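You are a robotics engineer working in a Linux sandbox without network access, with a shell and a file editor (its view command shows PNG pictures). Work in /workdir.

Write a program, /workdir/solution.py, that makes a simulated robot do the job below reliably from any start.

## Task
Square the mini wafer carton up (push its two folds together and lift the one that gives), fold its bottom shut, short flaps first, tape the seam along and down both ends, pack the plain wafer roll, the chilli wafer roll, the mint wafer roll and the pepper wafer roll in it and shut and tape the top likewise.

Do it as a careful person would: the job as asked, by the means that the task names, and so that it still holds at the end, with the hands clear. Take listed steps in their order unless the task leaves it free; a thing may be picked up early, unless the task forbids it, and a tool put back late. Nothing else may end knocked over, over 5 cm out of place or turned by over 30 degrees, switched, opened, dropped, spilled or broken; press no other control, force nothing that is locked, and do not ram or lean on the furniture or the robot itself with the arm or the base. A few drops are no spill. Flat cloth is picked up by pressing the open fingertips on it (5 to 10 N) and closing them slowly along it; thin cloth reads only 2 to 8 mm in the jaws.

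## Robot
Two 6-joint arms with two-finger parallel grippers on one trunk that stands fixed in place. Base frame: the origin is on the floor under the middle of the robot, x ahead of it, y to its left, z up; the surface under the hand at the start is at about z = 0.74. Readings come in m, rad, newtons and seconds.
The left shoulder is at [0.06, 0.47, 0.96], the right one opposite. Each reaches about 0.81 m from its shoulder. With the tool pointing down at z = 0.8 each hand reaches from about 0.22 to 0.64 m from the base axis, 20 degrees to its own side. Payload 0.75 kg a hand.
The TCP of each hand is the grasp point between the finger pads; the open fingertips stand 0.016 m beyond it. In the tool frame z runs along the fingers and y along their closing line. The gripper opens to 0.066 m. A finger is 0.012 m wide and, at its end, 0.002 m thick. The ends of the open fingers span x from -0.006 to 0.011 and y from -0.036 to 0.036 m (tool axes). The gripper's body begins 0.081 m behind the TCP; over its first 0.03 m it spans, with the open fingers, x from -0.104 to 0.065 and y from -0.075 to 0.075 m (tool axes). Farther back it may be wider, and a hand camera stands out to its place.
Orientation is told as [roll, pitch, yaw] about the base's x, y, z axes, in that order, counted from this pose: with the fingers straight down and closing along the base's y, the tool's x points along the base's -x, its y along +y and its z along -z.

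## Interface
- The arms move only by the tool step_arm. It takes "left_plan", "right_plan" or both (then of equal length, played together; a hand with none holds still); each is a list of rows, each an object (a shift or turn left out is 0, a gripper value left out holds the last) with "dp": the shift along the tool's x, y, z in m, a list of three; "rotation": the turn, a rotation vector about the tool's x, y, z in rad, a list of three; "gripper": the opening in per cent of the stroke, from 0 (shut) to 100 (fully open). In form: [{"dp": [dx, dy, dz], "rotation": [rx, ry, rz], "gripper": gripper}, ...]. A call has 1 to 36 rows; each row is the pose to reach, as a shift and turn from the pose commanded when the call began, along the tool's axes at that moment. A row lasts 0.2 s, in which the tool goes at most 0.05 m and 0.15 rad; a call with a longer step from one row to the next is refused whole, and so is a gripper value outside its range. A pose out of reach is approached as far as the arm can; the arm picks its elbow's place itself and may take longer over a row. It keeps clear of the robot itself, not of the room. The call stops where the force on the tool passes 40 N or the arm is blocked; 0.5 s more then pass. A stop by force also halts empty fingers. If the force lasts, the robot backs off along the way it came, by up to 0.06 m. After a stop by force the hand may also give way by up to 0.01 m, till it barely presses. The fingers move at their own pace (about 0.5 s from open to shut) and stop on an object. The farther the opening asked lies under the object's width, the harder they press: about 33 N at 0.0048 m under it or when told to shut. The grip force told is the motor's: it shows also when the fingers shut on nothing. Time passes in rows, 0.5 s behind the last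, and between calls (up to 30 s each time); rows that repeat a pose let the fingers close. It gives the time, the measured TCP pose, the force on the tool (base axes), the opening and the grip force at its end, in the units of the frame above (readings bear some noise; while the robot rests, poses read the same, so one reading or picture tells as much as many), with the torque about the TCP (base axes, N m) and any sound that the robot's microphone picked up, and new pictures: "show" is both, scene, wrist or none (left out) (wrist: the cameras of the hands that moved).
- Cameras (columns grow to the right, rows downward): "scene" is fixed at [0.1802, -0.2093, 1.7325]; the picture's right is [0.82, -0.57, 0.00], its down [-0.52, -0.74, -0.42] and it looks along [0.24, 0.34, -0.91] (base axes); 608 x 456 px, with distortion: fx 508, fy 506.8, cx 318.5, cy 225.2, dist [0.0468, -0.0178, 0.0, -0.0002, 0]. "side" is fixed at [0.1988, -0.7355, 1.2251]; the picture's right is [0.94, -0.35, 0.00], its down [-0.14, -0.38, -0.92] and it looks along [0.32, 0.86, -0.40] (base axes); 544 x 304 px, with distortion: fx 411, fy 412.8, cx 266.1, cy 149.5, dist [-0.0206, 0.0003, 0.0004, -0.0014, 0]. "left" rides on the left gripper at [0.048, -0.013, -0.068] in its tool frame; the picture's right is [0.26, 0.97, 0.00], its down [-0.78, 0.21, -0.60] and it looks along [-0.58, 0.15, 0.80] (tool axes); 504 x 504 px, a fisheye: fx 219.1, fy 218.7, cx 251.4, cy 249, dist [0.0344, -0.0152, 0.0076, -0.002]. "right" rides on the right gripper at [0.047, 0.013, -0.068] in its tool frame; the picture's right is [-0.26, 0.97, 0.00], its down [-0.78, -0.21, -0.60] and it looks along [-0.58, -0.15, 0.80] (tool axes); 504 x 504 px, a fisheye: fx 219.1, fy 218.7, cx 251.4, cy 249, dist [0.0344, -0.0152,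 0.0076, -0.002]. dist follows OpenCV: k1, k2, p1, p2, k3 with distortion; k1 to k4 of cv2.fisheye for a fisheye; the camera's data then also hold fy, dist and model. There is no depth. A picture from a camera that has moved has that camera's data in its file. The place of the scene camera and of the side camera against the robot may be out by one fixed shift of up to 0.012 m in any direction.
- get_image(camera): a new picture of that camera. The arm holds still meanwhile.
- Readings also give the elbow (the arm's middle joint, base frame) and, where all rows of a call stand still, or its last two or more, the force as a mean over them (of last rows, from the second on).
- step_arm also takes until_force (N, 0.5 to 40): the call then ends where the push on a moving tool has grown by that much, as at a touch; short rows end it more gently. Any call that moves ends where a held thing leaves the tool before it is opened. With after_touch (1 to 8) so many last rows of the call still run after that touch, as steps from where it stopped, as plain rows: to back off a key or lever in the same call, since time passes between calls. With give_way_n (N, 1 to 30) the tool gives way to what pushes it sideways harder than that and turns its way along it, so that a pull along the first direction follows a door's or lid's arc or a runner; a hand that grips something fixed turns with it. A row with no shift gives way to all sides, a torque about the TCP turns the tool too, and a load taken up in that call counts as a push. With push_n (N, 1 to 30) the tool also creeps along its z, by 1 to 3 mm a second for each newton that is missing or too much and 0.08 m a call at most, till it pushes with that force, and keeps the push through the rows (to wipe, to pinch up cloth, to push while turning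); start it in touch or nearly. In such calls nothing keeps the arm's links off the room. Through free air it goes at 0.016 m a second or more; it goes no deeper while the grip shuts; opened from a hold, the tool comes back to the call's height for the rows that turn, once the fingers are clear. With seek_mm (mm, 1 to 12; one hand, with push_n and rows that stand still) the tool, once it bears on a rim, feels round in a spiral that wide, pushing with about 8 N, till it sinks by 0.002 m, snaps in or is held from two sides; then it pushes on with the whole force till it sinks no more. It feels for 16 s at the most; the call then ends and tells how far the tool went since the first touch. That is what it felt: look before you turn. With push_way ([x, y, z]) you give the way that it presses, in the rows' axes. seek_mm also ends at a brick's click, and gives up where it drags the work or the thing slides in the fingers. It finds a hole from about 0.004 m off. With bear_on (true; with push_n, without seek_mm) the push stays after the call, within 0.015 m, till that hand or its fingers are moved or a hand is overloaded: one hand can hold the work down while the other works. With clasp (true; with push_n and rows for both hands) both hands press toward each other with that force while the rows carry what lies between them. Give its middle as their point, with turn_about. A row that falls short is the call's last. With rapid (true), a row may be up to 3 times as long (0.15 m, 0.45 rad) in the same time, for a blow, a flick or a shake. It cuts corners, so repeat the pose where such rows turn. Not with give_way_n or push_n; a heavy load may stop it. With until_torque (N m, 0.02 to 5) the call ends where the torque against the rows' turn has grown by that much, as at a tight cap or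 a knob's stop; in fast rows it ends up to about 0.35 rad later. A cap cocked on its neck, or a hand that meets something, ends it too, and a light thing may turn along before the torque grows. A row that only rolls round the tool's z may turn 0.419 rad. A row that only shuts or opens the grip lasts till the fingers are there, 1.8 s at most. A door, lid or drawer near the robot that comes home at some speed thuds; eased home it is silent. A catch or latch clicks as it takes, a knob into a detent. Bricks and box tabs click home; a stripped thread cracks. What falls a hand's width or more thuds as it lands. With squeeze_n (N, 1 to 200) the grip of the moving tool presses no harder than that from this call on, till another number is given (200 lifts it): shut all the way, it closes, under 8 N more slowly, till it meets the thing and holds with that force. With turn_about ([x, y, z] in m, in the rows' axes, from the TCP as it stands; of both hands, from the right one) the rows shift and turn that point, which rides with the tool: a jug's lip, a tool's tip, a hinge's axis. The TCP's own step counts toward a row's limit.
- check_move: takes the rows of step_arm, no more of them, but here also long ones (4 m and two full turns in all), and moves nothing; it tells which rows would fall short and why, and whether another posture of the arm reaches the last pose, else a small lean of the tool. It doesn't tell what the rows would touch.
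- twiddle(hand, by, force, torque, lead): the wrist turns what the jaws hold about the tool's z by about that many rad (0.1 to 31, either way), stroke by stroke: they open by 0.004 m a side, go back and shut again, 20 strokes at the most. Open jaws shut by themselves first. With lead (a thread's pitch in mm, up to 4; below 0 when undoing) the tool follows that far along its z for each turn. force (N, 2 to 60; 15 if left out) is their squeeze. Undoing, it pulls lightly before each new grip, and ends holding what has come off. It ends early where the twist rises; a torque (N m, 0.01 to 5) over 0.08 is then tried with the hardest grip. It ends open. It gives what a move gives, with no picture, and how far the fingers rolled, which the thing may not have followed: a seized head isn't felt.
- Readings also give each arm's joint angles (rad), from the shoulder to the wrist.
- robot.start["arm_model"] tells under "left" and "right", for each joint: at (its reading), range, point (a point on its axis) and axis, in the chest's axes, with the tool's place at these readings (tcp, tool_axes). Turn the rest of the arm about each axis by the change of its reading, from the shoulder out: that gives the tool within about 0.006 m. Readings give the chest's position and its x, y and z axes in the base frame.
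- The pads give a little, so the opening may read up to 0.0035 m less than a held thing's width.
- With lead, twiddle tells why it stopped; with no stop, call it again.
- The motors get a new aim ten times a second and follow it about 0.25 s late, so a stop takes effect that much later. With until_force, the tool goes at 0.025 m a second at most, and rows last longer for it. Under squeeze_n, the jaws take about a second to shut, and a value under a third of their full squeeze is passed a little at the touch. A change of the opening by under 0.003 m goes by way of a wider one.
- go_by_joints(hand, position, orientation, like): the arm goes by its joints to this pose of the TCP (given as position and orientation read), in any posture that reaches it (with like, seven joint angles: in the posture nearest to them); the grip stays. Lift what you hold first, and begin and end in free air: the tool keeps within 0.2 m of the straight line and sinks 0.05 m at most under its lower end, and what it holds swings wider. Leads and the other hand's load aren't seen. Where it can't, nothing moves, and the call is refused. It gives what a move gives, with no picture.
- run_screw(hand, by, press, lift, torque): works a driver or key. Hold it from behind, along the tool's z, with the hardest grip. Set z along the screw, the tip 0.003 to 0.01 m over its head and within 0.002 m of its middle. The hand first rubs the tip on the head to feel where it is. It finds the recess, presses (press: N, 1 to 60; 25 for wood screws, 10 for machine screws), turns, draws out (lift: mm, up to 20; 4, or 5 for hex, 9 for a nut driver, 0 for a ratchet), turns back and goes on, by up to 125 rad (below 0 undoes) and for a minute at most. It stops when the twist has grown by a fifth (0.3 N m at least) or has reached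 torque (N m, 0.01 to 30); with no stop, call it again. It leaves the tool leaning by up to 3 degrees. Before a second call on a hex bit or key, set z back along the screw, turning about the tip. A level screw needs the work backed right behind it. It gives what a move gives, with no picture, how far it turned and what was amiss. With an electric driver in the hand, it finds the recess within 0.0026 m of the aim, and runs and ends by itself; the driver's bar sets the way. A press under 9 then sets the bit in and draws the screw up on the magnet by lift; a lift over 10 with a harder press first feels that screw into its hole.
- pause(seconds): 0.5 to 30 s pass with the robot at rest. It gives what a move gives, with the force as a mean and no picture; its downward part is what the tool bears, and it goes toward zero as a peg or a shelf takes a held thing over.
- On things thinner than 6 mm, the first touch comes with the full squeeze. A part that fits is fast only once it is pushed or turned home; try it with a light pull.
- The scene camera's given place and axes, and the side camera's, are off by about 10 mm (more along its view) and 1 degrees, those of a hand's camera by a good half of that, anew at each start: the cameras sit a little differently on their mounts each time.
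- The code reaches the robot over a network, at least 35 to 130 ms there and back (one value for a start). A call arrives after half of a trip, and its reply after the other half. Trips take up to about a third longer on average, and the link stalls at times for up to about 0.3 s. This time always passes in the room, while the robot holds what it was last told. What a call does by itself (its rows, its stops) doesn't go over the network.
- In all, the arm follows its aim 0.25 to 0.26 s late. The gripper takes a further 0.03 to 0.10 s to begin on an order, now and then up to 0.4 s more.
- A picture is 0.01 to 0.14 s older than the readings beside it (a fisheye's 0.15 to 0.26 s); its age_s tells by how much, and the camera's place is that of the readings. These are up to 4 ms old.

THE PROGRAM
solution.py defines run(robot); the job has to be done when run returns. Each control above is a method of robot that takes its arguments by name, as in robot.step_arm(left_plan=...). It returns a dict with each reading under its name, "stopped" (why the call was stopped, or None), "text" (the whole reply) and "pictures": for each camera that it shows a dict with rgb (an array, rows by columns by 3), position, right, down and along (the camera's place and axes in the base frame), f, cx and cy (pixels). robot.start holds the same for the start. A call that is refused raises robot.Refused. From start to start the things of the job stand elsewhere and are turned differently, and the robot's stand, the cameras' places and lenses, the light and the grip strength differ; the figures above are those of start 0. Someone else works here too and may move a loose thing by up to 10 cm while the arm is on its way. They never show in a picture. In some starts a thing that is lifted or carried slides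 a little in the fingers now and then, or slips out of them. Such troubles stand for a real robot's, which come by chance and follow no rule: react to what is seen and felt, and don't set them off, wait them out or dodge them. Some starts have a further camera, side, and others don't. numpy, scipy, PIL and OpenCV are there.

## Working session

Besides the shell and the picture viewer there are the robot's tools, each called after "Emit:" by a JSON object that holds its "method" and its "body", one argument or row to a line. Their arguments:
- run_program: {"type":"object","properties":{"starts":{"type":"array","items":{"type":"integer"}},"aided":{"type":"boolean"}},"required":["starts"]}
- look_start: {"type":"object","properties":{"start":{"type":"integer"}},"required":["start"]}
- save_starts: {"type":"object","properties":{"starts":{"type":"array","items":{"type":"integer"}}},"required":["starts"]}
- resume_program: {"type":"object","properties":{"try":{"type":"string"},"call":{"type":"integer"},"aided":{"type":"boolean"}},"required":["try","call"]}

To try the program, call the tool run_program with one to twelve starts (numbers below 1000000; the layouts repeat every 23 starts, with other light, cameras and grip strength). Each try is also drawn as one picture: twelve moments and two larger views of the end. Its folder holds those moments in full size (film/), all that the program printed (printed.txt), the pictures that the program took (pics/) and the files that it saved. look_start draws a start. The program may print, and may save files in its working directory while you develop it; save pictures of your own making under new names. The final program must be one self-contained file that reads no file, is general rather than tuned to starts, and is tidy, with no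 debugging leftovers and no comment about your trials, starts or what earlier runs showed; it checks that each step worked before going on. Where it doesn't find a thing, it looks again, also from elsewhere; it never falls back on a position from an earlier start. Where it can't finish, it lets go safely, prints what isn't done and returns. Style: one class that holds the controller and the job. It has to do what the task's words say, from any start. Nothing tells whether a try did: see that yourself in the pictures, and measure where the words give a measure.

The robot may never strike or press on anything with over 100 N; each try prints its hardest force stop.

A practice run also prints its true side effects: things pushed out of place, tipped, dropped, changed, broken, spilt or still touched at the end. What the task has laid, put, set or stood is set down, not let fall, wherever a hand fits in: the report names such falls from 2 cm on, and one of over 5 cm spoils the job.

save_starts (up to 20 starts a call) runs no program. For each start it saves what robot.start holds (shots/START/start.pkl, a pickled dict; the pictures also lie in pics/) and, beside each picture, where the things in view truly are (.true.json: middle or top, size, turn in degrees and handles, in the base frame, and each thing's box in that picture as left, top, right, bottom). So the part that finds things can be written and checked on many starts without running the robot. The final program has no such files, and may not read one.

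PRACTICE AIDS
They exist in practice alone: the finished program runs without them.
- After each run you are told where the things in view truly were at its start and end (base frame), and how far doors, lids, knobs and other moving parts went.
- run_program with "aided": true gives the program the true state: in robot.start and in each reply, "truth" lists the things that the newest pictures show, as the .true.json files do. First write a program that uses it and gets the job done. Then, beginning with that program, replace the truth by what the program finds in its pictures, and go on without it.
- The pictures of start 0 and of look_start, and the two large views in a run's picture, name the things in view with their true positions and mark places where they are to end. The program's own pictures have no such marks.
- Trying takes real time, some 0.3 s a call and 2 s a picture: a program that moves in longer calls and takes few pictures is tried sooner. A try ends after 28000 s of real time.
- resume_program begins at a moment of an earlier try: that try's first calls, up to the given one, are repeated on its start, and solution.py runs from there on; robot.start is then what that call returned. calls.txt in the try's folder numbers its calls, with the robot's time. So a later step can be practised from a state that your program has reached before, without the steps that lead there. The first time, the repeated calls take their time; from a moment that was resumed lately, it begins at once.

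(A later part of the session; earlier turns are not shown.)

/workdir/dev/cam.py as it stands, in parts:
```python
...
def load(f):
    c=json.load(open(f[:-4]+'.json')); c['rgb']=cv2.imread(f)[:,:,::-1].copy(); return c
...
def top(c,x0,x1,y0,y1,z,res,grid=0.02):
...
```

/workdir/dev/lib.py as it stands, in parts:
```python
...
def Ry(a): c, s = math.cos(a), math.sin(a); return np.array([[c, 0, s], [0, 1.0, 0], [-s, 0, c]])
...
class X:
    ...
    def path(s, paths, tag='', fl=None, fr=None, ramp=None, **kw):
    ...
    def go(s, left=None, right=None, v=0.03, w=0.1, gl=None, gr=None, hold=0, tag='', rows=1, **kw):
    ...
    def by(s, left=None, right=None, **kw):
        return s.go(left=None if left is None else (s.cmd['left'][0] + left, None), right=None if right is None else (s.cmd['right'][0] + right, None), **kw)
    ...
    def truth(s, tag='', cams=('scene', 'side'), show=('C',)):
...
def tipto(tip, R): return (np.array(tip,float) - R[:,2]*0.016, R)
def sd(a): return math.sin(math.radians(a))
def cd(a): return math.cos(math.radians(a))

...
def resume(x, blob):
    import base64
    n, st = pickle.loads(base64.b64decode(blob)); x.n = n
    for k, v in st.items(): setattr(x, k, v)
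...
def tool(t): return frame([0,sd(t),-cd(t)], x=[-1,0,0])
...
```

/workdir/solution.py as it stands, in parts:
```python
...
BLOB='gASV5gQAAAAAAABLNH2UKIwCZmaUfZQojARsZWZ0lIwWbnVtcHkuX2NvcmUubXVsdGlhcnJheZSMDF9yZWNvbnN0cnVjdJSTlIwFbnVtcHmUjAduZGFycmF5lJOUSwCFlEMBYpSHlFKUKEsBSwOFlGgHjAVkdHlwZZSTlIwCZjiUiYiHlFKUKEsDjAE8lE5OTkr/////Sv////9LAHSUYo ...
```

```bash
cd /workdir; cat dev/mk.py; cat dev/e1.py; cat runs/026_start15/printed.txt | tail -40; cat shots/15/*.true.json 2>/dev/null | head -80; ls shots/15 shots/15/pics
```

```text
#!/usr/bin/env python3
"""mk.py exp.py [run call]"""
import sys,json,pickle,base64,glob,subprocess,numpy as np
sys.path.insert(0,'/workdir/dev')
from lib import fk,HANDS
src=open('/workdir/dev/lib.py').read()+open(sys.argv[1]).read()
if len(sys.argv)>2:
    run=glob.glob(f'/workdir/runs/{int(sys.argv[2]):03d}_*')[0]; L=[json.loads(l) for l in open(run+'/log.jsonl')]
    n=int(sys.argv[3]); e=[e for e in L if e['n']<=n][-1]
    st={'ff':{h:np.array(e[h].get('ff',[0,0,0]),float) for h in HANDS},'raw':{h:(np.array(e[h]['raw'][0]),np.array(e[h]['raw'][1])) for h in HANDS},'cmd':{h:fk(h,np.array(e[h]['qd'])) for h in HANDS},'qd':{h:np.array(e[h]['qd']) for h in HANDS},'way':{h:np.array(e[h]['way']) for h in HANDS}}
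    src+="\nBLOB='"+base64.b64encode(pickle.dumps((n,st))).decode()+"'\n"; print(run,n,e['n'],e['tag'],e['stop'])
open('/workdir/solution.py','w').write(src); compile(src,'s','exec'); subprocess.run('date')
import os,io,contextlib,traceback
import lib
class Mock:
    class Refused(Exception): pass
    def __init__(s):
        s.start=pickle.load(open('/workdir/shots/15/start.pkl','rb')); s.T=[]
        if len(sys.argv)>2 and os.path.exists(run+'/truth.jsonl'):
            D={}
            for l in open(run+'/truth.jsonl'):
                e=json.loads(l)
                if e['n']<=n: D.update(e['T'])
            s.T=list(D.values())
        if os.environ.get('T'): exec(os.environ['T'],{'T':{t['name'].replace('mini wafer carton','C'):t for t in s.T}})
    def step_arm(s,**k): return s.start
    go_by_joints=pause=step_arm
    def get_image(s,camera): return {'pictures':s.start['pictures'],'truth':s.T}
os.chdir('/tmp'); ns={}; exec(compile(src,'solution.py','exec'),ns)
try:
    with contextlib.redirect_stdout(io.StringIO()): ns['run'](Mock())
    print('dry run ok')
except Exception as e: print('DRY FAIL',repr(e)[:300], traceback.extract_tb(e.__traceback__)[1].lineno-open('/workdir/dev/lib.py').read().count('\n'))
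def run(robot):
    x = X(robot); resume(x,BLOB)
    robot.pause(seconds=20); x.n+=1
    x.truth(cams=('side',))
    x.by(left=[0,0.02,0.09],right=[0,-0.02,0.09],tag='off'); T=x.truth()
    C,yaw=boxpose(T); print(C,yaw)
    def tip(s,al,r=0.04,off=0.006,t=10): 
        d=np.array([0,-s*sd(al),cd(al)]); n=np.array([0,s*cd(al),sd(al)])
        return tipto(np.array([C[0]+0.014,C[1]+s*0.12,0.889])+d*r+n*off,Ry(math.radians(-12))@tool(-s*t))
    x.go(left=tip(1,30,0.06,t=20),right=tip(-1,30,0.06,t=20),tag='pre')
    for a0,a1 in ((60,110),(110,135),(135,155)):
        A=np.linspace(a0,a1,4)
        x.go(left=[tip(1,a) for a in A],right=[tip(-1,a) for a in A],v=0.015,hold=2,tag=f'{a1}'); x.truth(cams=('side',))
    x.pic('scene')
    x.by(left=[0,0,0.09],right=[0,0,0.09],tag='off'); x.truth()
#54  walls r/b/l 87.4/92.6/87.4 bottom f/b/l/r -1.4/-1.4/107/105.1 top f/b/l/r ?/0.3/0/-0 | C [0.294, -0.066, 0.854] yaw -89.0 tilt 90
#55 off |l 366,49,972 e=-1,1,-1 eR=0,0,0 F=0,0,-2 g=0.1/0 |r 367,-161,972 e=-0,0,-2 eR=-0,-0,-0 F=0,-0,-2 g=0.0/17
#57  walls r/b/l 87.3/92.7/87.3 bottom f/b/l/r -1.4/-1.4/63.6/62.5 top f/b/l/r 1.5/?/0/-0 | C [0.292, -0.061, 0.854] yaw -89.0 tilt 90
[ 0.366 -0.063  0.854] -89.0
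#58 pre |l 376,38,958 e=-0,1,-1 eR=-0,0,0 F=-3,4,-2 g=0.1/0 |r 376,-164,959 e=-1,-0,0 eR=0,0,-0 F=-4,-2,-1 g=0.0/17
#59 110 |l 378,20,900 e=1,0,4 eR=-0,-0,0 F=1,-0,5 g=0.2/0 |r 378,-147,900 e=1,-1,4 eR=0,-0,-0 F=0,-0,5 g=0.0/18
#60  walls r/b/l 87.4/92.6/87.4 bottom f/b/l/r -1.4/-1.4/105.2/105.2 top f/b/l/r ?/0.3/0/-0 | C [0.292, -0.061, 0.854] yaw -89.0 tilt 90
#61 135 |l 378,25,887 e=1,-3,6 eR=-0,-0,0 F=2,-5,4 g=0.1/0 |r 376,-151,884 e=-0,2,4 eR=0,-0,-0 F=1,3,5 g=0.0/17
#62  walls r/b/l 87.4/92.6/87.4 bottom f/b/l/r -1.4/-1.4/126/129.4 top f/b/l/r ?/0.3/0/-0 | C [0.292, -0.061, 0.854] yaw -89.0 tilt 90
#63 155 |l 376,33,877 e=-1,-4,6 eR=-1,-0,-0 F=3,-7,2 g=0.1/0 |r 376,-158,876 e=-1,6,5 eR=1,-1,0 F=2,7,4 g=0.0/17
#64  walls r/b/l 87.1/92.9/87.1 bottom f/b/l/r -1.4/-1.4/144.9/144.1 top f/b/l/r ?/0.3/0/-0 | C [0.292, -0.061, 0.854] yaw -89.0 tilt 90
#66 off |l 376,39,960 e=-1,1,-0 eR=-0,0,-0 F=-0,-0,-2 g=0.1/0 |r 375,-164,960 e=-2,-0,-1 eR=0,0,0 F=1,0,-1 g=0.0/17
#68  walls r/b/l 87.3/92.7/87.3 bottom f/b/l/r -1.4/-1.4/78.6/78.6 top f/b/l/r ?/0.3/0/-0 | C [0.29, -0.062, 0.854] yaw -89.0 tilt 90
shots/15:
pics
start.pkl

shots/15/pics:
000_left.json
000_left.png
000_left.true.json
000_right.json
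000_right.png
000_right.true.json
000_scene.json
000_scene.png
000_scene.true.json
000_side.json
000_side.png
000_side.true.json
```

```bash
cd /workdir; python3 -c "
import json
L=json.load(open('shots/15/pics/000_scene.true.json'))
L=L['things'] if isinstance(L,dict) else L
for t in L: print({k:v for k,v in t.items() if k!='box'})
"; ls runs/026_start15 runs/026_start15/pics runs/025_start15 runs/025_start15/pics; cat runs/025_start15/printed.txt; cat dev/e2.py
```

```text
{'name': 'mini wafer carton', 'centre': [0.365, 0.032, 0.742], 'size': [0.24, 0.081, 0.004], 'yaw': -90.0, 'tilt': 0, 'foot_top_z': [0.74, 0.743]}
{'name': 'plain wafer roll', 'centre': [0.25, 0.27, 0.765], 'size': [0.102, 0.052, 0.05], 'yaw': -88.0, 'tilt': 0, 'foot_top_z': [0.74, 0.79]}
{'name': 'mini wafer carton inside', 'top': [0.33, 0.032, 0.816], 'size': [0.228, 0.133], 'yaw': -90.0}
{'name': 'chilli wafer roll', 'centre': [0.336, 0.262, 0.765], 'size': [0.102, 0.052, 0.05], 'yaw': -93.0, 'tilt': 0, 'foot_top_z': [0.74, 0.79]}
{'name': 'mint wafer roll', 'centre': [0.422, 0.27, 0.765], 'size': [0.102, 0.052, 0.05], 'yaw': -89.0, 'tilt': 0, 'foot_top_z': [0.74, 0.79]}
{'name': 'pepper wafer roll', 'centre': [0.508, 0.262, 0.765], 'size': [0.102, 0.052, 0.05], 'yaw': -92.0, 'tilt': 0, 'foot_top_z': [0.74, 0.79]}
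{'name': 'mini wafer carton front bottom flap', 'centre': [0.287, 0.032, 0.742], 'handles': [[0.259, 0.071, 0.742]], 'moves': 'turns', 'axis': [0.0, 1.0, 0.0], 'pivot': [0.324, 0.032, 0.742], 'now': 0.0, 'shut_open': [90.0, 0.0]}
{'name': 'mini wafer carton back bottom flap', 'centre': [0.287, -0.112, 0.751], 'handles': [[0.259, -0.151, 0.751]], 'moves': 'turns', 'axis': [0.0, -1.0, 0.0], 'pivot': [0.324, -0.112, 0.751], 'now': 0.0, 'shut_open': [90.0, 0.0]}
{'name': 'mini wafer carton left bottom flap', 'centre': [0.291, 0.08, 0.748], 'handles': [[0.263, 0.057, 0.749]], 'moves': 'turns', 'axis': [0.0, -1.0, 0.03], 'pivot': [0.328, 0.08, 0.748], 'now': 0.0, 'shut_open': [90.0, 0.0]}
{'name': 'mini wafer carton back wall', 'centre': [0.365, -0.112, 0.751], 'moves': 'turns', 'axis': [-1.0, 0.0, 0.0], 'pivot': [0.365, -0.232, 0.749], 'now': 178.0, 'shut_open': [90.0, 0.0]}
{'name': 'mini wafer carton left wall', 'centre': [0.365, 0.08, 0.748], 'moves': 'turns', 'axis': [-1.0, 0.0, 0.0], 'pivot': [0.365, 0.008, 0.749], 'now': 2.0, 'shut_open': [90.0, 0.0]}
{'name': 'mini wafer carton front top flap', 'centre': [0.443, 0.032, 0.742], 'handles': [[0.471, 0.032, 0.742]], 'moves': 'turns', 'axis': [0.0, -1.0, 0.0], 'pivot': [0.406, 0.032, 0.742], 'now': 0.0, 'shut_open': [90.0, 0.0]}
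{'name': 'mini wafer carton back top flap', 'centre': [0.443, -0.112, 0.751], 'handles': [[0.471, -0.112, 0.751]], 'moves': 'turns', 'axis': [0.0, 1.0, 0.0], 'pivot': [0.406, -0.112, 0.751], 'now': 0.0, 'shut_open': [90.0, 0.0]}
{'name': 'mini wafer carton left top flap', 'centre': [0.439, 0.08, 0.748], 'handles': [[0.467, 0.08, 0.748]], 'moves': 'turns', 'axis': [0.0, 1.0, -0.03], 'pivot': [0.402, 0.08, 0.748], 'now': 0.0, 'shut_open': [90.0, 0.0]}
runs/025_start15:
calls.txt
film
film.png
log.jsonl
pics
printed.txt
solution.py
truth.jsonl

runs/025_start15/pics:
074_side.json
074_side.png
084_scene.json
084_scene.png
085_side.json
085_side.png
090_side.json
090_side.png
092_side.json
092_side.png
094_side.json
094_side.png
097_side.json
097_side.png
098_scene.json
098_scene.png

runs/026_start15:
calls.txt
film
film.png
log.jsonl
pics
printed.txt
solution.py
truth.jsonl

runs/026_start15/pics:
070_side.json
070_side.png
073_side.json
073_side.png
075_scene.json
075_scene.png
076_side.json
076_side.png
079_side.json
079_side.png
082_side.json
082_side.png
084_side.json
084_side.png
085_scene.json
085_scene.png
087_scene.json
087_scene.png
088_side.json
088_side.png
#58 over |r 441,-81,930 e=1,-1,0 eR=-0,-0,-0 F=0,2,1 g=40.0/0
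#59 pinch |r 441,-81,927 e=1,-1,-3 eR=-0,0,0 F=-3,-2,1 g=2.4/22
#60 yaw |r 410,-115,928 e=1,0,1 eR=0,-0,-0 F=-1,0,3 g=2.4/22
#64  walls r/b/l 86.4/93.6/86.4 bottom f/b/l/r -1.4/-0.3/56.3/52.1 top f/b/l/r 1.5/0.3/?/-0 | C [0.438, 0.032, 0.854] yaw -178.0 tilt 90
[ 0.436 -0.042  0.854] -178.0
#66 pre |l 435,74,950 e=-1,3,-1 eR=0,0,-0 F=-4,2,-0 g=0.1/0 |r 436,-156,952 e=0,-1,0 eR=-0,0,0 F=-3,-1,0 g=0.0/17
#67 20 |l 444,43,958 e=8,13,0 eR=1,-0,1 F=-7,21,6 g=0.1/0 |r 447,-128,958 e=11,-15,0 eR=-1,-1,-1 F=-4,-19,4 g=0.0/17
#68  walls r/b/l 89.8/90.2/89.8 bottom f/b/l/r 4.6/4.4/56.4/52.3 top f/b/l/r 1.1/0.3/?/-0 | C [0.447, 0.03, 0.854] yaw 180.0 tilt 90
#69 45 STOP=stopped in row 6 (left hand): the force on the tool passed its limit at 40 N (the readings |l 461,41,957 e=25,33,10 eR=1,-1,3 F=3,0,1 g=0.1/0 |r 466,-133,959 e=30,-41,11 eR=-1,-2,-4 F=2,-2,1 g=0.0/17
#70  walls r/b/l 90/90/90 bottom f/b/l/r 4.2/4.5/56.4/52.3 top f/b/l/r -0.3/0.7/?/-0 | C [0.464, 0.026, 0.854] yaw -180.0 tilt 90
#71 70 STOP=stopped in row 9 (right hand): the force on the tool passed its limit at 40 N (the reading |l 471,38,956 e=35,45,28 eR=1,-2,4 F=1,2,1 g=0.1/0 |r 481,-136,958 e=45,-59,29 eR=-1,-3,-6 F=4,-2,2 g=0.0/17
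#72  walls r/b/l 90/90/90 bottom f/b/l/r 4.2/4.5/56.4/52.3 top f/b/l/r -0/0.4/?/-0 | C [0.475, 0.023, 0.854] yaw -178.0 tilt 90
#73 98 STOP=stopped in row 8 (left hand): the force on the tool passed its limit at 40 N (the readings |l 476,37,956 e=40,49,54 eR=0,-3,4 F=0,1,2 g=0.1/0 |r 485,-138,956 e=49,-67,54 eR=-1,-4,-7 F=-0,-2,1 g=0.0/17
#74  walls r/b/l 89.8/90.2/89.8 bottom f/b/l/r 4.3/4.3/56.4/52.4 top f/b/l/r -0.9/1.2/?/-0 | C [0.48, 0.022, 0.854] yaw -178.0 tilt 90
def run(robot):
    x = X(robot); resume(x,BLOB)
    u=-np.array([cd(9),sd(9),0]); C=np.array([0.329,0.119,0])
    def g(s,z,psi=0): return gunpose(C+u*s+Z*z,u,psi,ag=0.033,gam=31)
    x.by(left=[0,0,0.06]); x.go(left=([0.33,0.31,0.83],None))
    x.go(right=[g(-0.01,0.80)],v=0.03)
    x.go(right=g(-0.01,0.745),v=0.006,hold=2,tag='a')
    x.go(right=g(0.03,0.745),v=0.006,hold=2,tag='b'); guntruth(x,('left',))
    x.go(right=g(0.03,0.75,35),v=0.01,w=0.05,hold=2,tag='c')
    x.go(right=g(0.06,0.75,35),v=0.006,hold=2,tag='d'); guntruth(x,('left',))
    x.go(right=g(0.06,0.745,0),v=0.01,w=0.05,hold=2,tag='e')
    x.go(right=g(0.0,0.745,0),v=0.006,hold=2,tag='f'); guntruth(x,('left',))
    x.go(right=g(0.0,0.80,0),v=0.006,w=0.03,hold=2,tag='e'); guntruth(x,('left','scene'))
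```

View /workdir/start0/pics/000_scene.png

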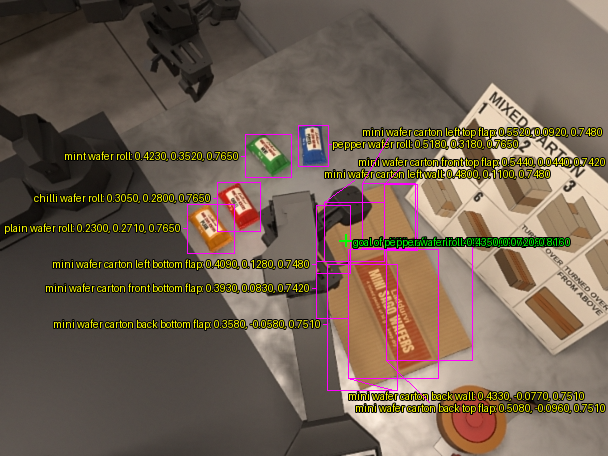

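```bash
cd /workdir; cat dev/cam.py dev/m.py; ls tmp | head -100; python3 dev/m.py tmp/a.png 2 1.5 runs/026_start15/pics/087_scene.png runs/026_start15/pics/088_side.png runs/025_start15/pics/098_scene.png runs/025_start15/pics/097_side.png
```

```text
import json,cv2,numpy as np
def load(f):
    c=json.load(open(f[:-4]+'.json')); c['rgb']=cv2.imread(f)[:,:,::-1].copy(); return c
def proj(c,P):
    P=np.asarray(P,float); d=P-np.array(c['position']); X=d@np.array(c['right']);Y=d@np.array(c['down']);Z=d@np.array(c['along']); k=c['dist']
    if c['model']=='fisheye':
        r=np.hypot(X,Y)+1e-12; t=np.arctan2(r,Z); t2=t*t; td=t*(1+t2*(k[0]+t2*(k[1]+t2*(k[2]+t2*k[3])))); td=np.where(t>1.5,9,td); x=X/r*td;y=Y/r*td
    else:
        x=X/Z;y=Y/Z;r2=x*x+y*y; g=1+r2*(k[0]+r2*(k[1]+r2*k[4])); x,y=x*g+2*k[2]*x*y+k[3]*(r2+2*x*x),y*g+k[2]*(r2+2*y*y)+2*k[3]*x*y
    return np.stack([c['f']*x+c['cx'],c['fy']*y+c['cy']],-1)
def ray(c,u,v):
    p=np.array([[[(u-c['cx'])/c['f'],(v-c['cy'])/c['fy']]]],float)
    if c['model']=='fisheye':
        x,y=p[0,0]; td=np.hypot(x,y)+1e-12; t=td;k=c['dist']
        for _ in range(20): t2=t*t; t=td/(1+t2*(k[0]+t2*(k[1]+t2*(k[2]+t2*k[3]))))
        d=np.array([x/td*np.sin(t),y/td*np.sin(t),np.cos(t)])
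    else:
        q=cv2.undistortPoints(p,np.eye(3),np.array(c['dist'],float))[0,0]; d=np.array([q[0],q[1],1]); d/=np.linalg.norm(d)
    return np.column_stack([c['right'],c['down'],c['along']])@d
def hit(c,u,v,z):
    d=ray(c,u,v); o=np.array(c['position']); return o+d*(z-o[2])/d[2]
def rect(c,o,eu,ev,w,h,res):
    U,V=np.meshgrid(np.arange(w),np.arange(h)); P=np.array(o)+U[...,None]*res*np.array(eu)+V[...,None]*res*np.array(ev)
    uv=proj(c,P).astype(np.float32); return cv2.remap(c['rgb'],uv[...,0],uv[...,1],cv2.INTER_CUBIC)
def top(c,x0,x1,y0,y1,z,res,grid=0.02):
    im=rect(c,[x1,y1,z],[0,-1,0],[-1,0,0],int((y1-y0)/res),int((x1-x0)/res),res)[:,:,::-1].copy()
    if grid:
        for x in np.arange(np.ceil(x0/grid)*grid,x1,grid):
            r=min(im.shape[0]-1,int((x1-x)/res)); im[r,::4]=(255,255,0); cv2.putText(im,f'{x:.2f}',(2,r-2),0,0.35,(0,255,255),1)
        for y in np.arange(np.ceil(y0/grid)*grid,y1,grid):
            r=min(im.shape[1]-1,int((y1-y)/res)); im[::4,r]=(255,255,0); cv2.putText(im,f'{y:.2f}',(r+1,10),0,0.35,(0,255,255),1)
    return im
#!/usr/bin/env python3
"""m.py out cols scale file[:x0,y0,x1,y1] ..."""
import sys,cv2,numpy as np,os
out,cols,sc=sys.argv[1],int(sys.argv[2]),float(sys.argv[3]); ims=[]
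for a in sys.argv[4:]:
    f,_,c=a.partition(':'); im=cv2.imread(f)
    if c: x0,y0,x1,y1=map(int,c.split(',')); im=im[y0:y1,x0:x1]
    im=cv2.resize(im,None,fx=sc,fy=sc,interpolation=cv2.INTER_CUBIC if sc>1 else cv2.INTER_AREA)
    cv2.putText(im,os.path.basename(f)[:-4],(4,16),0,0.5,(0,255,255),1); ims.append(im)
h=max(i.shape[0] for i in ims);w=max(i.shape[1] for i in ims); rows=(len(ims)+cols-1)//cols
M=np.zeros((rows*h,cols*w,3),np.uint8)
for k,i in enumerate(ims): M[(k//cols)*h:(k//cols)*h+i.shape[0],(k%cols)*w:(k%cols)*w+i.shape[1]]=i
cv2.imwrite(out,M)
a.png
b.png
ik1.py
k.py
mont.py
r.py
s0_left.png
s0_right.png
s0_scene.png
s0_side.png
sc0.png
sc12.png
sc18.png
sc6.png
```

View /workdir/tmp/a.png

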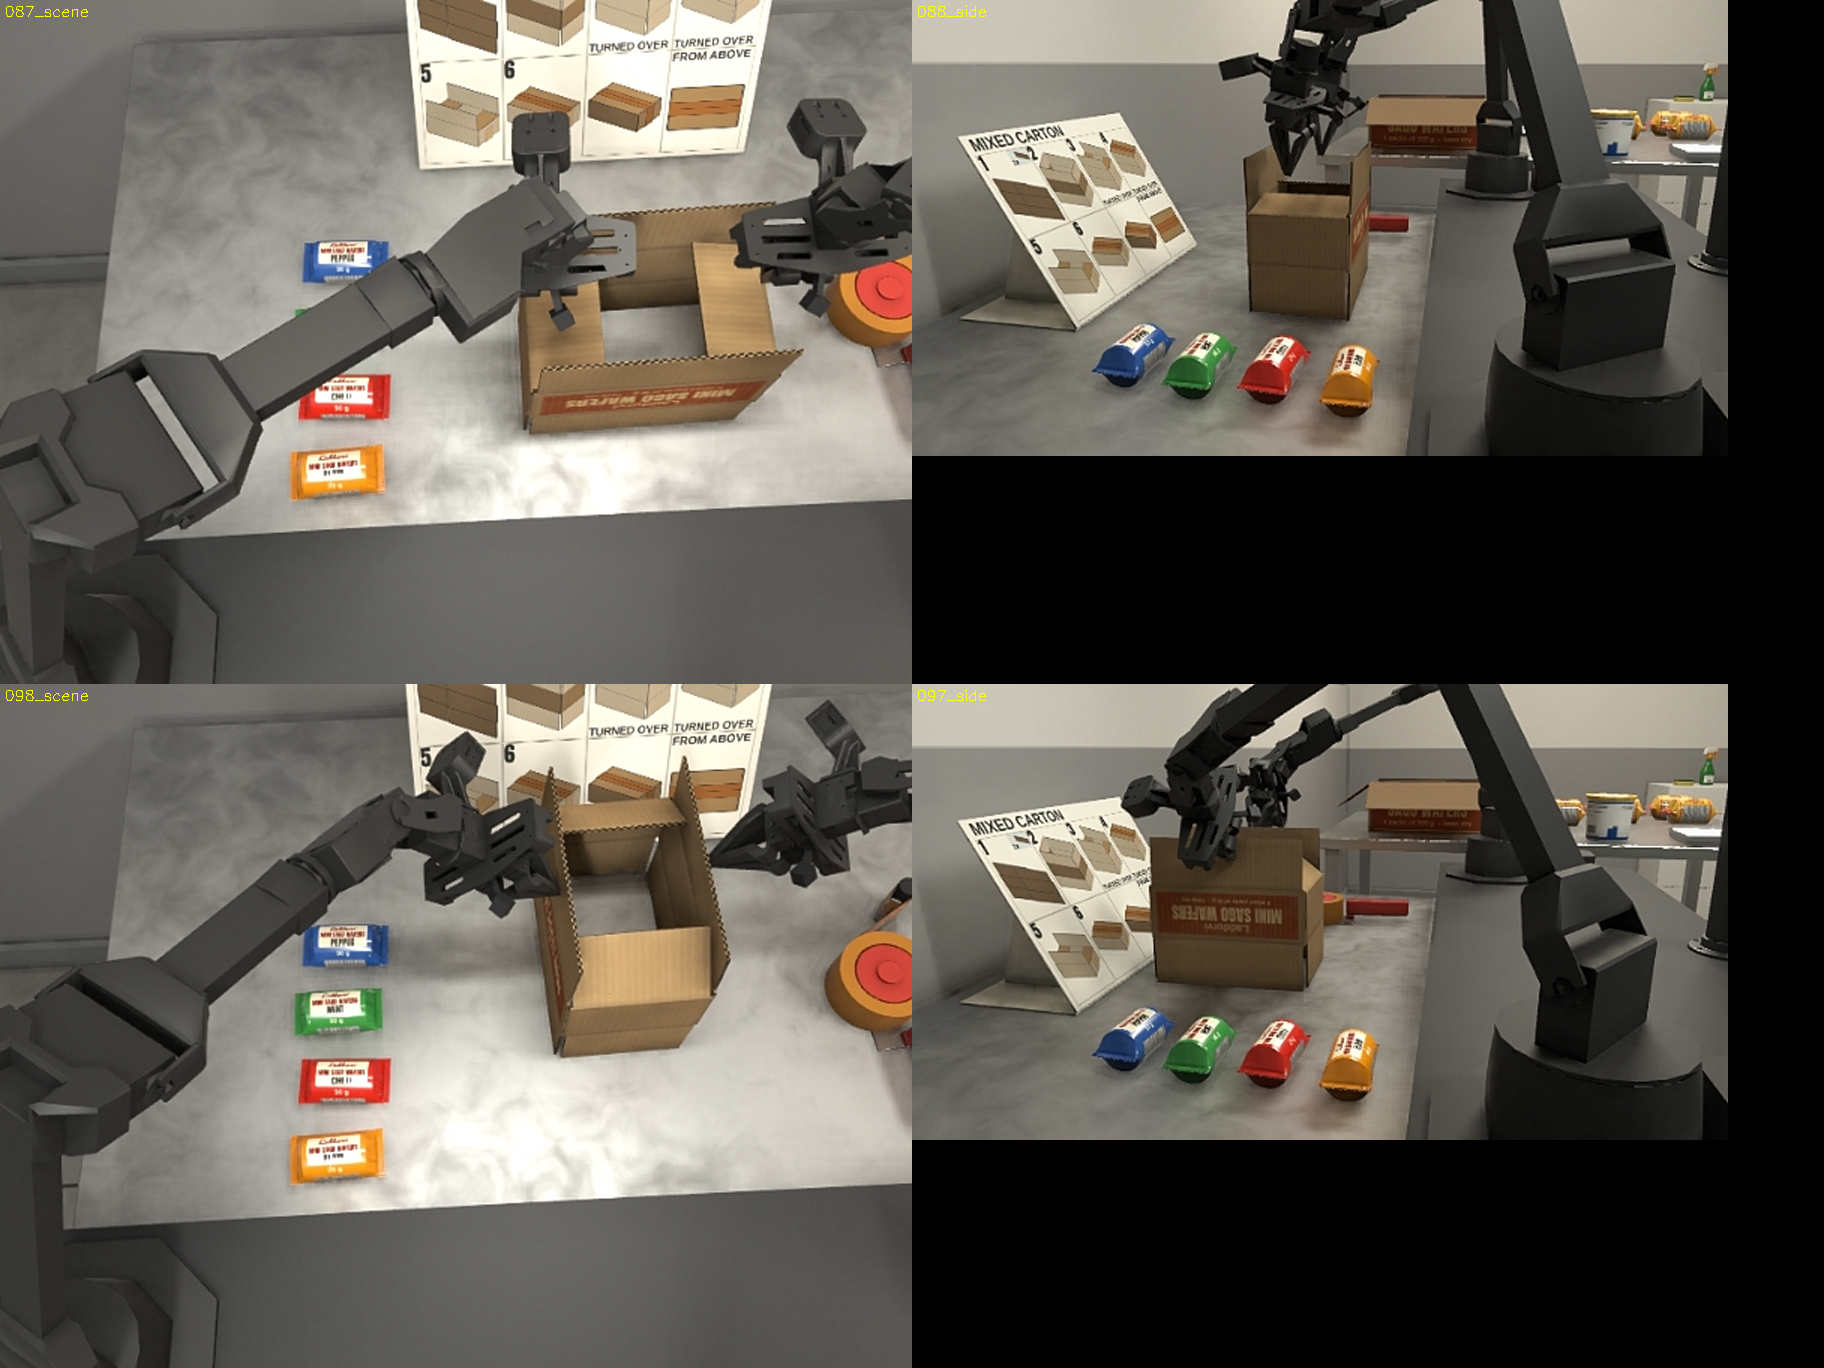

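```bash
cd /workdir; cat > dev/e1.py <<'E'
def run(robot):
    x = X(robot); resume(x,BLOB)
    C=np.array([0.366,-0.063,0.854])
    def tip(s,al,r=0.04,off=0.006,t=10): 
        d=np.array([0,-s*sd(al),cd(al)]); n=np.array([0,s*cd(al),sd(al)])
        return tipto(np.array([C[0]+0.014,C[1]+s*0.12,0.889])+d*r+n*off,Ry(math.radians(-12))@tool(-s*t))
    for k in range(2):
        for i in range(3): robot.pause(seconds=30); x.n+=1
        x.truth(cams=('side',))
        x.by(left=[0,0.0,0.06],right=[0,0.0,0.06],tag='off'); x.truth(cams=('side',))
        robot.pause(seconds=15); x.n+=1; x.truth(cams=('side',))
        if k==0: x.go(left=tip(1,110),right=tip(-1,110),v=0.015,hold=2,tag='again')
E
python3 dev/mk.py dev/e1.py 26 59
```

```text
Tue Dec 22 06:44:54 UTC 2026
/workdir/runs/026_start15 59 59 110 None
dry run ok
```

Emit:
{"method": "resume_program", "body": {
  "try": "runs/026_start15",
  "call": 59,
  "aided": true
}}

```text
start 15: the program ran to its end; ended at 317 s after 17 calls; force stops 0; side effects: none; picture: runs/027_start15/film.png
truly, at the start (base frame, m): mini wafer carton middle [0.365, 0.032, 0.742], turned -90.0 degrees; plain wafer roll middle [0.25, 0.27, 0.765], turned -88.0 degrees; mini wafer carton inside top [0.33, 0.032, 0.816], turned -90.0 degrees; chilli wafer roll middle [0.336, 0.262, 0.765], turned -93.0 degrees; mint wafer roll middle [0.422, 0.27, 0.765], turned -89.0 degrees; pepper wafer roll middle [0.508, 0.262, 0.765], turned -92.0 degrees; mini wafer carton front bottom flap middle [0.287, 0.032, 0.742], turned to 0.0 degrees (shut 90.0, open 0.0); mini wafer carton back bottom flap middle [0.287, -0.112, 0.751], turned to 0.0 degrees (shut 90.0, open 0.0); mini wafer carton left bottom flap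 middle [0.291, 0.08, 0.748], turned to 0.0 degrees (shut 90.0, open 0.0); mini wafer carton back wall middle [0.365, -0.112, 0.751], turned to 178.0 degrees (shut 90.0, open 0.0); mini wafer carton left wall middle [0.365, 0.08, 0.748], turned to 2.0 degrees (shut 90.0, open 0.0); mini wafer carton front top flap middle [0.443, 0.032, 0.742], turned to 0.0 degrees (shut 90.0, open 0.0); mini wafer carton back top flap middle [0.443, -0.112, 0.751], turned to 0.0 degrees (shut 90.0, open 0.0); mini wafer carton left top flap middle [0.439, 0.08, 0.748], turned to 0.0 degrees (shut 90.0, open 0.0)
truly, at the end (base frame, m): mini wafer carton middle [0.29, -0.059, 0.854], turned -89.0 degrees; plain wafer roll middle [0.25, 0.27, 0.765], turned -88.0 degrees; mini wafer carton inside top [0.364, -0.058, 0.889], turned -89.0 degrees; chilli wafer roll middle [0.336, 0.262, 0.765], turned -93.0 degrees; mint wafer roll middle [0.422, 0.27, 0.765], turned -89.0 degrees; pepper wafer roll middle [0.508, 0.262, 0.765], turned -92.0 degrees; mini wafer carton right bottom flap middle [0.367, -0.149, 0.904], turned to 69.4 degrees (shut 90.0, open 0.0); mini wafer carton left bottom flap middle [0.361, 0.026, 0.903], turned to 69.9 degrees (shut 90.0, open 0.0); mini wafer carton back bottom flap middle [0.439, -0.064, 0.932], turned to -1.2 degrees (shut 90.0, open 0.0); mini wafer carton right wall middle [0.366, -0.183, 0.854], turned to 87.4 degrees (shut 90.0, open 0.0); mini wafer carton left wall middle [0.363, 0.06, 0.854], turned to 87.4 degrees (shut 90.0, open 0.0); mini wafer carton front bottom flap middle [0.289, -0.059, 0.932], turned to -1.2 degrees (shut 90.0, open 0.0); mini wafer carton back wall middle [0.438, -0.064, 0.854], turned to 92.6 degrees (shut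 90.0, open 0.0); mini wafer carton right top flap middle [0.366, -0.183, 0.78], turned to -0.0 degrees (shut 90.0, open 0.0); mini wafer carton left top flap middle [0.363, 0.06, 0.78], turned to 0.0 degrees (shut 90.0, open 0.0); mini wafer carton back top flap middle [0.438, -0.064, 0.776], turned to 0.0 degrees (shut 90.0, open 0.0)
truly, parts that move: mini wafer carton front bottom flap turns from 90 (shut) to 0 (open) degrees: 0 at the start, -1.5 to 0 on the way, -1.2 at the end; mini wafer carton back bottom flap turns from 90 (shut) to 0 (open) degrees: 0 at the start, -1.5 to 0 on the way, -1.2 at the end; mini wafer carton left bottom flap turns from 90 (shut) to 0 (open) degrees: 0 at the start, 0 to 116.6 on the way, 69.9 at the end; mini wafer carton back wall turns from 90 (shut) to 0 (open) degrees: 178 at the start, 92.6 to 178 on the way, 92.6 at the end; mini wafer carton left wall turns from 90 (shut) to 0 (open) degrees: 2 at the start, 2 to 87.4 on the way, 87.4 at the end; mini wafer carton front top flap turns from 90 (shut) to 0 (open) degrees: 0 at the start, 0 to 1.5 on the way, 1.5 at the end; mini wafer carton back top flap turns from 90 (shut) to 0 (open) degrees: 0 at the start, -0.3 to 0.3 on the way, 0 at the end; mini wafer carton left top flap turns from 90 (shut) to 0 (open) degrees: 0 at the start, 0 to 0 on the way, 0 at the end
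#63  walls r/b/l 87.3/92.7/87.3 bottom f/b/l/r -1.3/-1.3/116.6/114 top f/b/l/r ?/-0.3/0/-0 | C [0.291, -0.06, 0.854] yaw -89.0 tilt 90
#64 off |l 376,19,956 e=-1,-1,-1 eR=-0,0,-0 F=0,0,-2 g=0.1/0 |r 375,-146,956 e=-2,0,-1 eR=-0,-0,-0 F=0,0,-1 g=0.0/18
#65  walls r/b/l 87.3/92.7/87.3 bottom f/b/l/r -1.3/-1.3/69.9/68.3 top f/b/l/r ?/-0.3/0/-0 | C [0.29, -0.059, 0.854] yaw -89.0 tilt 90
#67  walls r/b/l 87.3/92.7/87.3 bottom f/b/l/r -1.3/-1.3/69.9/68.3 top f/b/l/r ?/-0.3/0/-0 | C [0.29, -0.059, 0.854] yaw -89.0 tilt 90
#68 again |l 376,20,900 e=-0,0,4 eR=-0,-0,-0 F=1,-1,5 g=0.2/0 |r 375,-145,899 e=-2,1,2 eR=0,0,0 F=-1,1,5 g=0.0/17
#72  walls r/b/l 87.3/92.7/87.3 bottom f/b/l/r -1.2/-1.2/116.3/115.9 top f/b/l/r ?/0.1/0/-0 | C [0.291, -0.06, 0.854] yaw -89.0 tilt 90
#73 off |l 374,21,956 e=-2,1,-0 eR=0,0,-0 F=0,1,-3 g=0.1/0 |r 375,-147,955 e=-2,-1,-1 eR=-0,0,0 F=0,0,-2 g=0.0/18
#74  walls r/b/l 87.4/92.6/87.4 bottom f/b/l/r -1.2/-1.2/69.9/69.4 top f/b/l/r ?/0/0/-0 | C [0.29, -0.059, 0.854] yaw -89.0 tilt 90
#76  walls r/b/l 87.4/92.6/87.4 bottom f/b/l/r -1.2/-1.2/69.9/69.4 top f/b/l/r ?/0/0/-0 | C [0.29, -0.059, 0.854] yaw -89.0 tilt 90
```

```bash
cd /workdir; for r in 004 005 006 007 008 009 012 013 014 015 016 017 018; do echo $r $(ls runs/${r}_start15/pics | grep png | tr '\n' ' ' | cut -c1-300); done; python3 -c "
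import json,glob
for f in sorted(glob.glob('shots/1/pics/*.true.json')):
  L=json.load(open(f))
  L=L['things'] if isinstance(L,dict) else L
  for t in L:
    if 'tape' in t['name']: print(f,t)
"
```

```text
004 000_left.png 000_right.png 000_scene.png 000_side.png 003_right.png 006_right.png 011_right.png 016_right.png 021_right.png 026_right.png
005 000_left.png 000_right.png 000_scene.png 000_side.png 004_left.png 005_scene.png 008_left.png 009_scene.png 014_left.png 015_right.png 017_side.png 020_side.png 022_side.png 024_side.png 027_side.png 029_side.png 032_scene.png 033_side.png
006 000_left.png 000_right.png 000_scene.png 000_side.png 008_side.png 010_side.png 012_side.png 015_side.png 017_side.png 019_side.png 022_scene.png 023_side.png
007 000_left.png 000_right.png 000_scene.png 000_side.png 011_right.png 012_side.png 017_right.png 018_side.png 023_right.png 024_side.png 029_right.png 030_side.png 037_side.png 038_right.png 040_side.png 041_right.png
008 000_left.png 000_right.png 000_scene.png 000_side.png 002_side.png 008_right.png 011_side.png 012_right.png 015_side.png 021_right.png 024_side.png 025_right.png
009 026_side.png 028_side.png 031_side.png 033_side.png 036_scene.png 037_side.png 040_side.png
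012 000_left.png 000_right.png 000_scene.png 000_side.png 006_right.png 008_side.png 009_right.png 012_side.png 014_side.png 016_side.png
013 000_left.png 000_right.png 000_scene.png 000_side.png 003_right.png 006_right.png 008_right.png 010_right.png 011_side.png 014_right.png 015_side.png 018_right.png 019_side.png 020_left.png 021_scene.png
014 022_scene.png 024_right.png 025_left.png 032_left.png 035_left.png 037_left.png 040_left.png 041_right.png 042_scene.png
015 000_left.png 000_right.png 000_scene.png 000_side.png 003_right.png 005_right.png 011_right.png 018_right.png
016 044_scene.png 049_left.png 053_left.png
017 055_left.png 057_left.png 059_left.png 062_left.png 065_left.png 067_left.png 068_scene.png
018 070_scene.png 078_left.png 082_left.png 086_left.png 088_left.png 089_scene.png
shots/1/pics/000_left.true.json {'name': 'red tape gun', 'centre': [0.434, -0.326, 0.769], 'size': [0.307, 0.125, 0.058], 'yaw': 10.0, 'tilt': 0, 'foot_top_z': [0.74, 0.798], 'handles': [[0.345, -0.359, 0.769]]}
shots/1/pics/000_right.true.json {'name': 'red tape gun', 'centre': [0.434, -0.326, 0.769], 'size': [0.307, 0.125, 0.058], 'yaw': 10.0, 'tilt': 0, 'foot_top_z': [0.74, 0.798], 'handles': [[0.345, -0.359, 0.769]], 'box': [76, 198, 157, 297]}
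shots/1/pics/000_scene.true.json {'name': 'red tape gun', 'centre': [0.434, -0.326, 0.769], 'size': [0.307, 0.125, 0.058], 'yaw': 10.0, 'tilt': 0, 'foot_top_z': [0.74, 0.798], 'handles': [[0.345, -0.359, 0.769]], 'box': [369, 41, 461, 117]}
shots/1/pics/000_side.true.json {'name': 'red tape gun', 'centre': [0.434, -0.326, 0.769], 'size': [0.307, 0.125, 0.058], 'yaw': 10.0, 'tilt': 0, 'foot_top_z': [0.74, 0.798], 'handles': [[0.345, -0.359, 0.769]], 'box': [436, 211, 512, 310]}
```

```bash
cd /workdir; python3 dev/m.py tmp/a.png 3 1.2 runs/013_start15/pics/003_right.png runs/013_start15/pics/006_right.png runs/013_start15/pics/020_left.png runs/017_start15/pics/055_left.png runs/017_start15/pics/062_left.png runs/018_start15/pics/082_left.png
```

```text
(no output)
```

View /workdir/tmp/a.png

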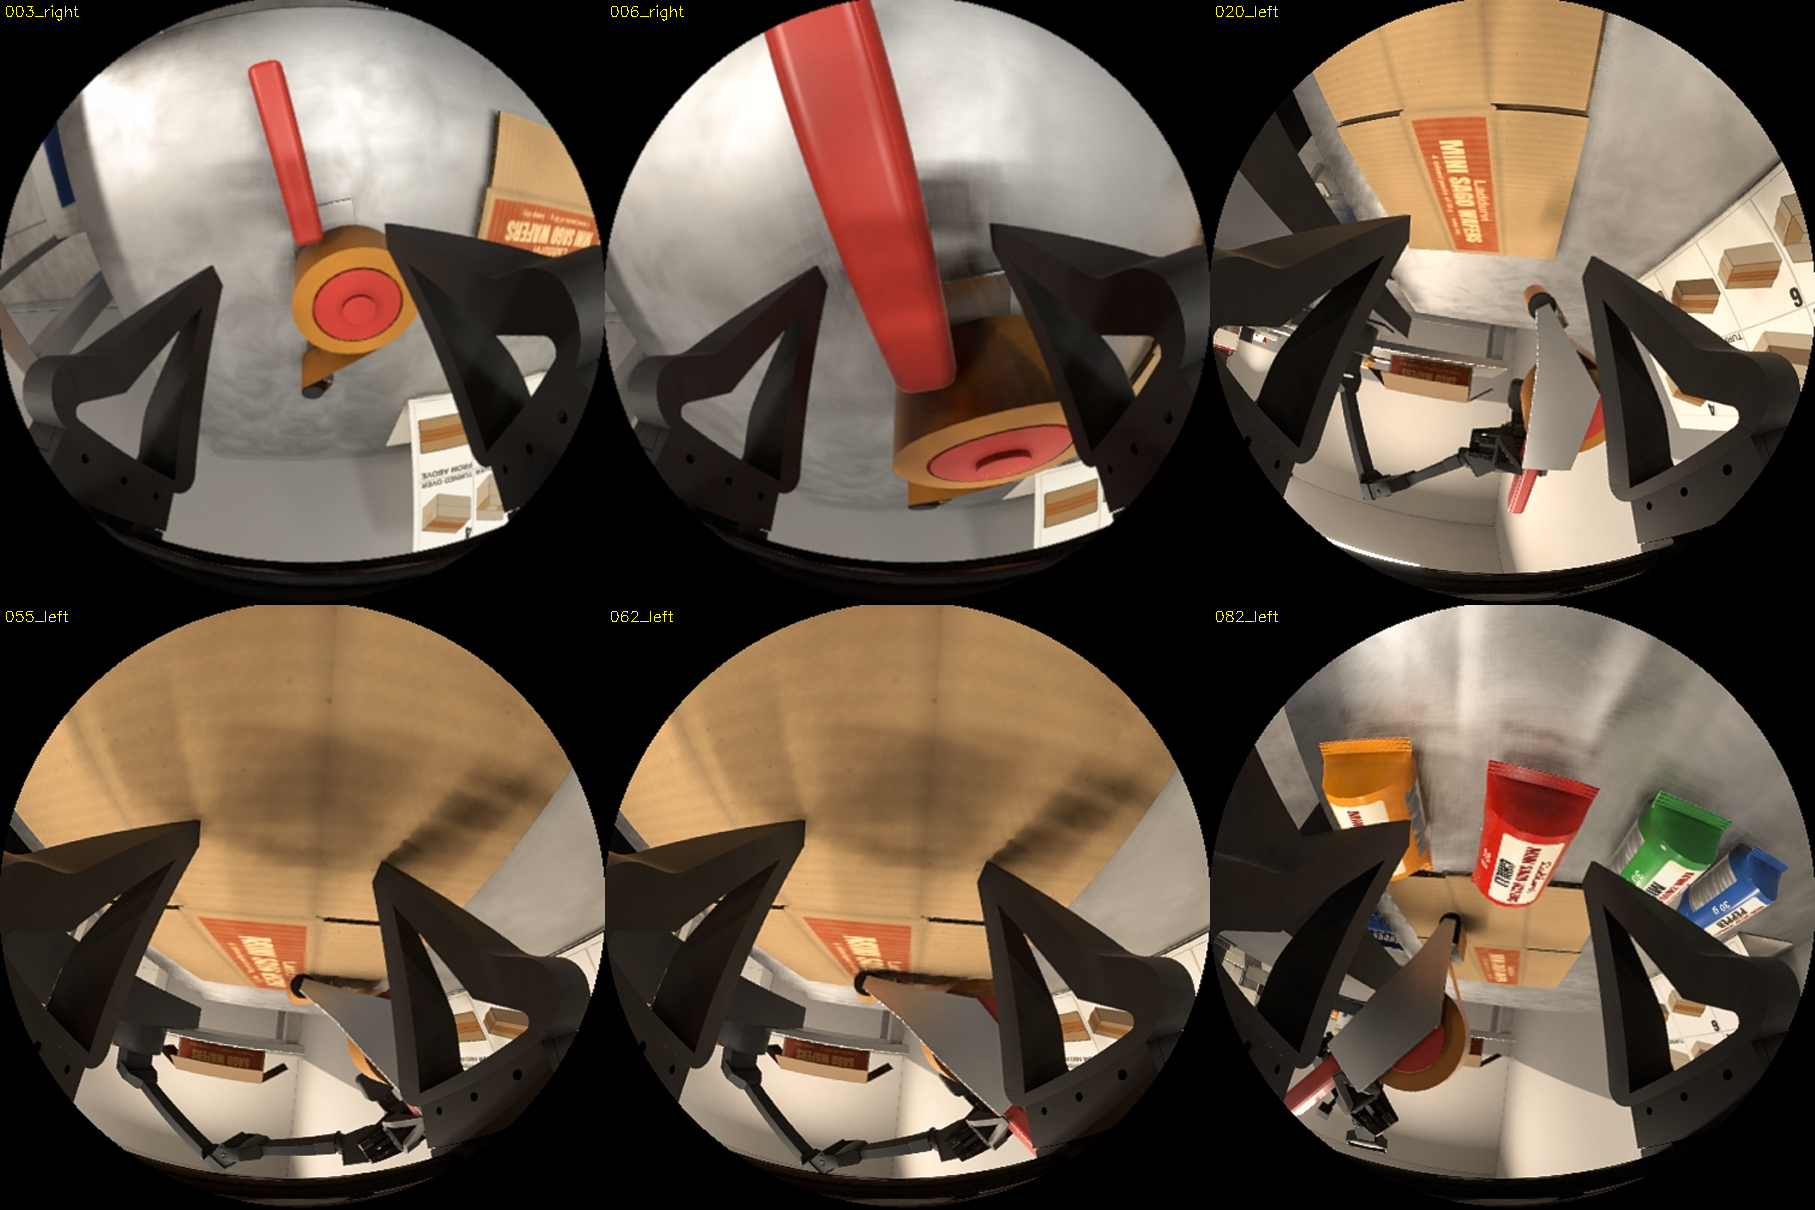

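```bash
cd /workdir; cat > tmp/g.py <<'E'
import sys; sys.path.insert(0,'/workdir/dev')
from cam import *
ims=[]
for f in ['runs/004_start15/pics/006_right.png','runs/004_start15/pics/011_right.png','runs/004_start15/pics/016_right.png','runs/004_start15/pics/021_right.png','runs/004_start15/pics/026_right.png','runs/004_start15/pics/003_right.png']:
    c=load(f); print(f,np.round(c['position'],3))
    ims.append(top(c,0.33,0.58,-0.46,-0.26,0.769,0.0004,0))
cv2.imwrite('tmp/a.png',np.vstack([np.hstack(ims[:3]),np.hstack(ims[3:])]))
E
python3 tmp/g.py
```

```text
runs/004_start15/pics/006_right.png [ 0.47  -0.353  0.885]
runs/004_start15/pics/011_right.png [ 0.544 -0.271  0.859]
runs/004_start15/pics/016_right.png [ 0.527 -0.454  0.855]
runs/004_start15/pics/021_right.png [ 0.625 -0.39   0.856]
runs/004_start15/pics/026_right.png [ 0.488 -0.087  0.981]
runs/004_start15/pics/003_right.png [ 0.51  -0.359  0.91 ]
```

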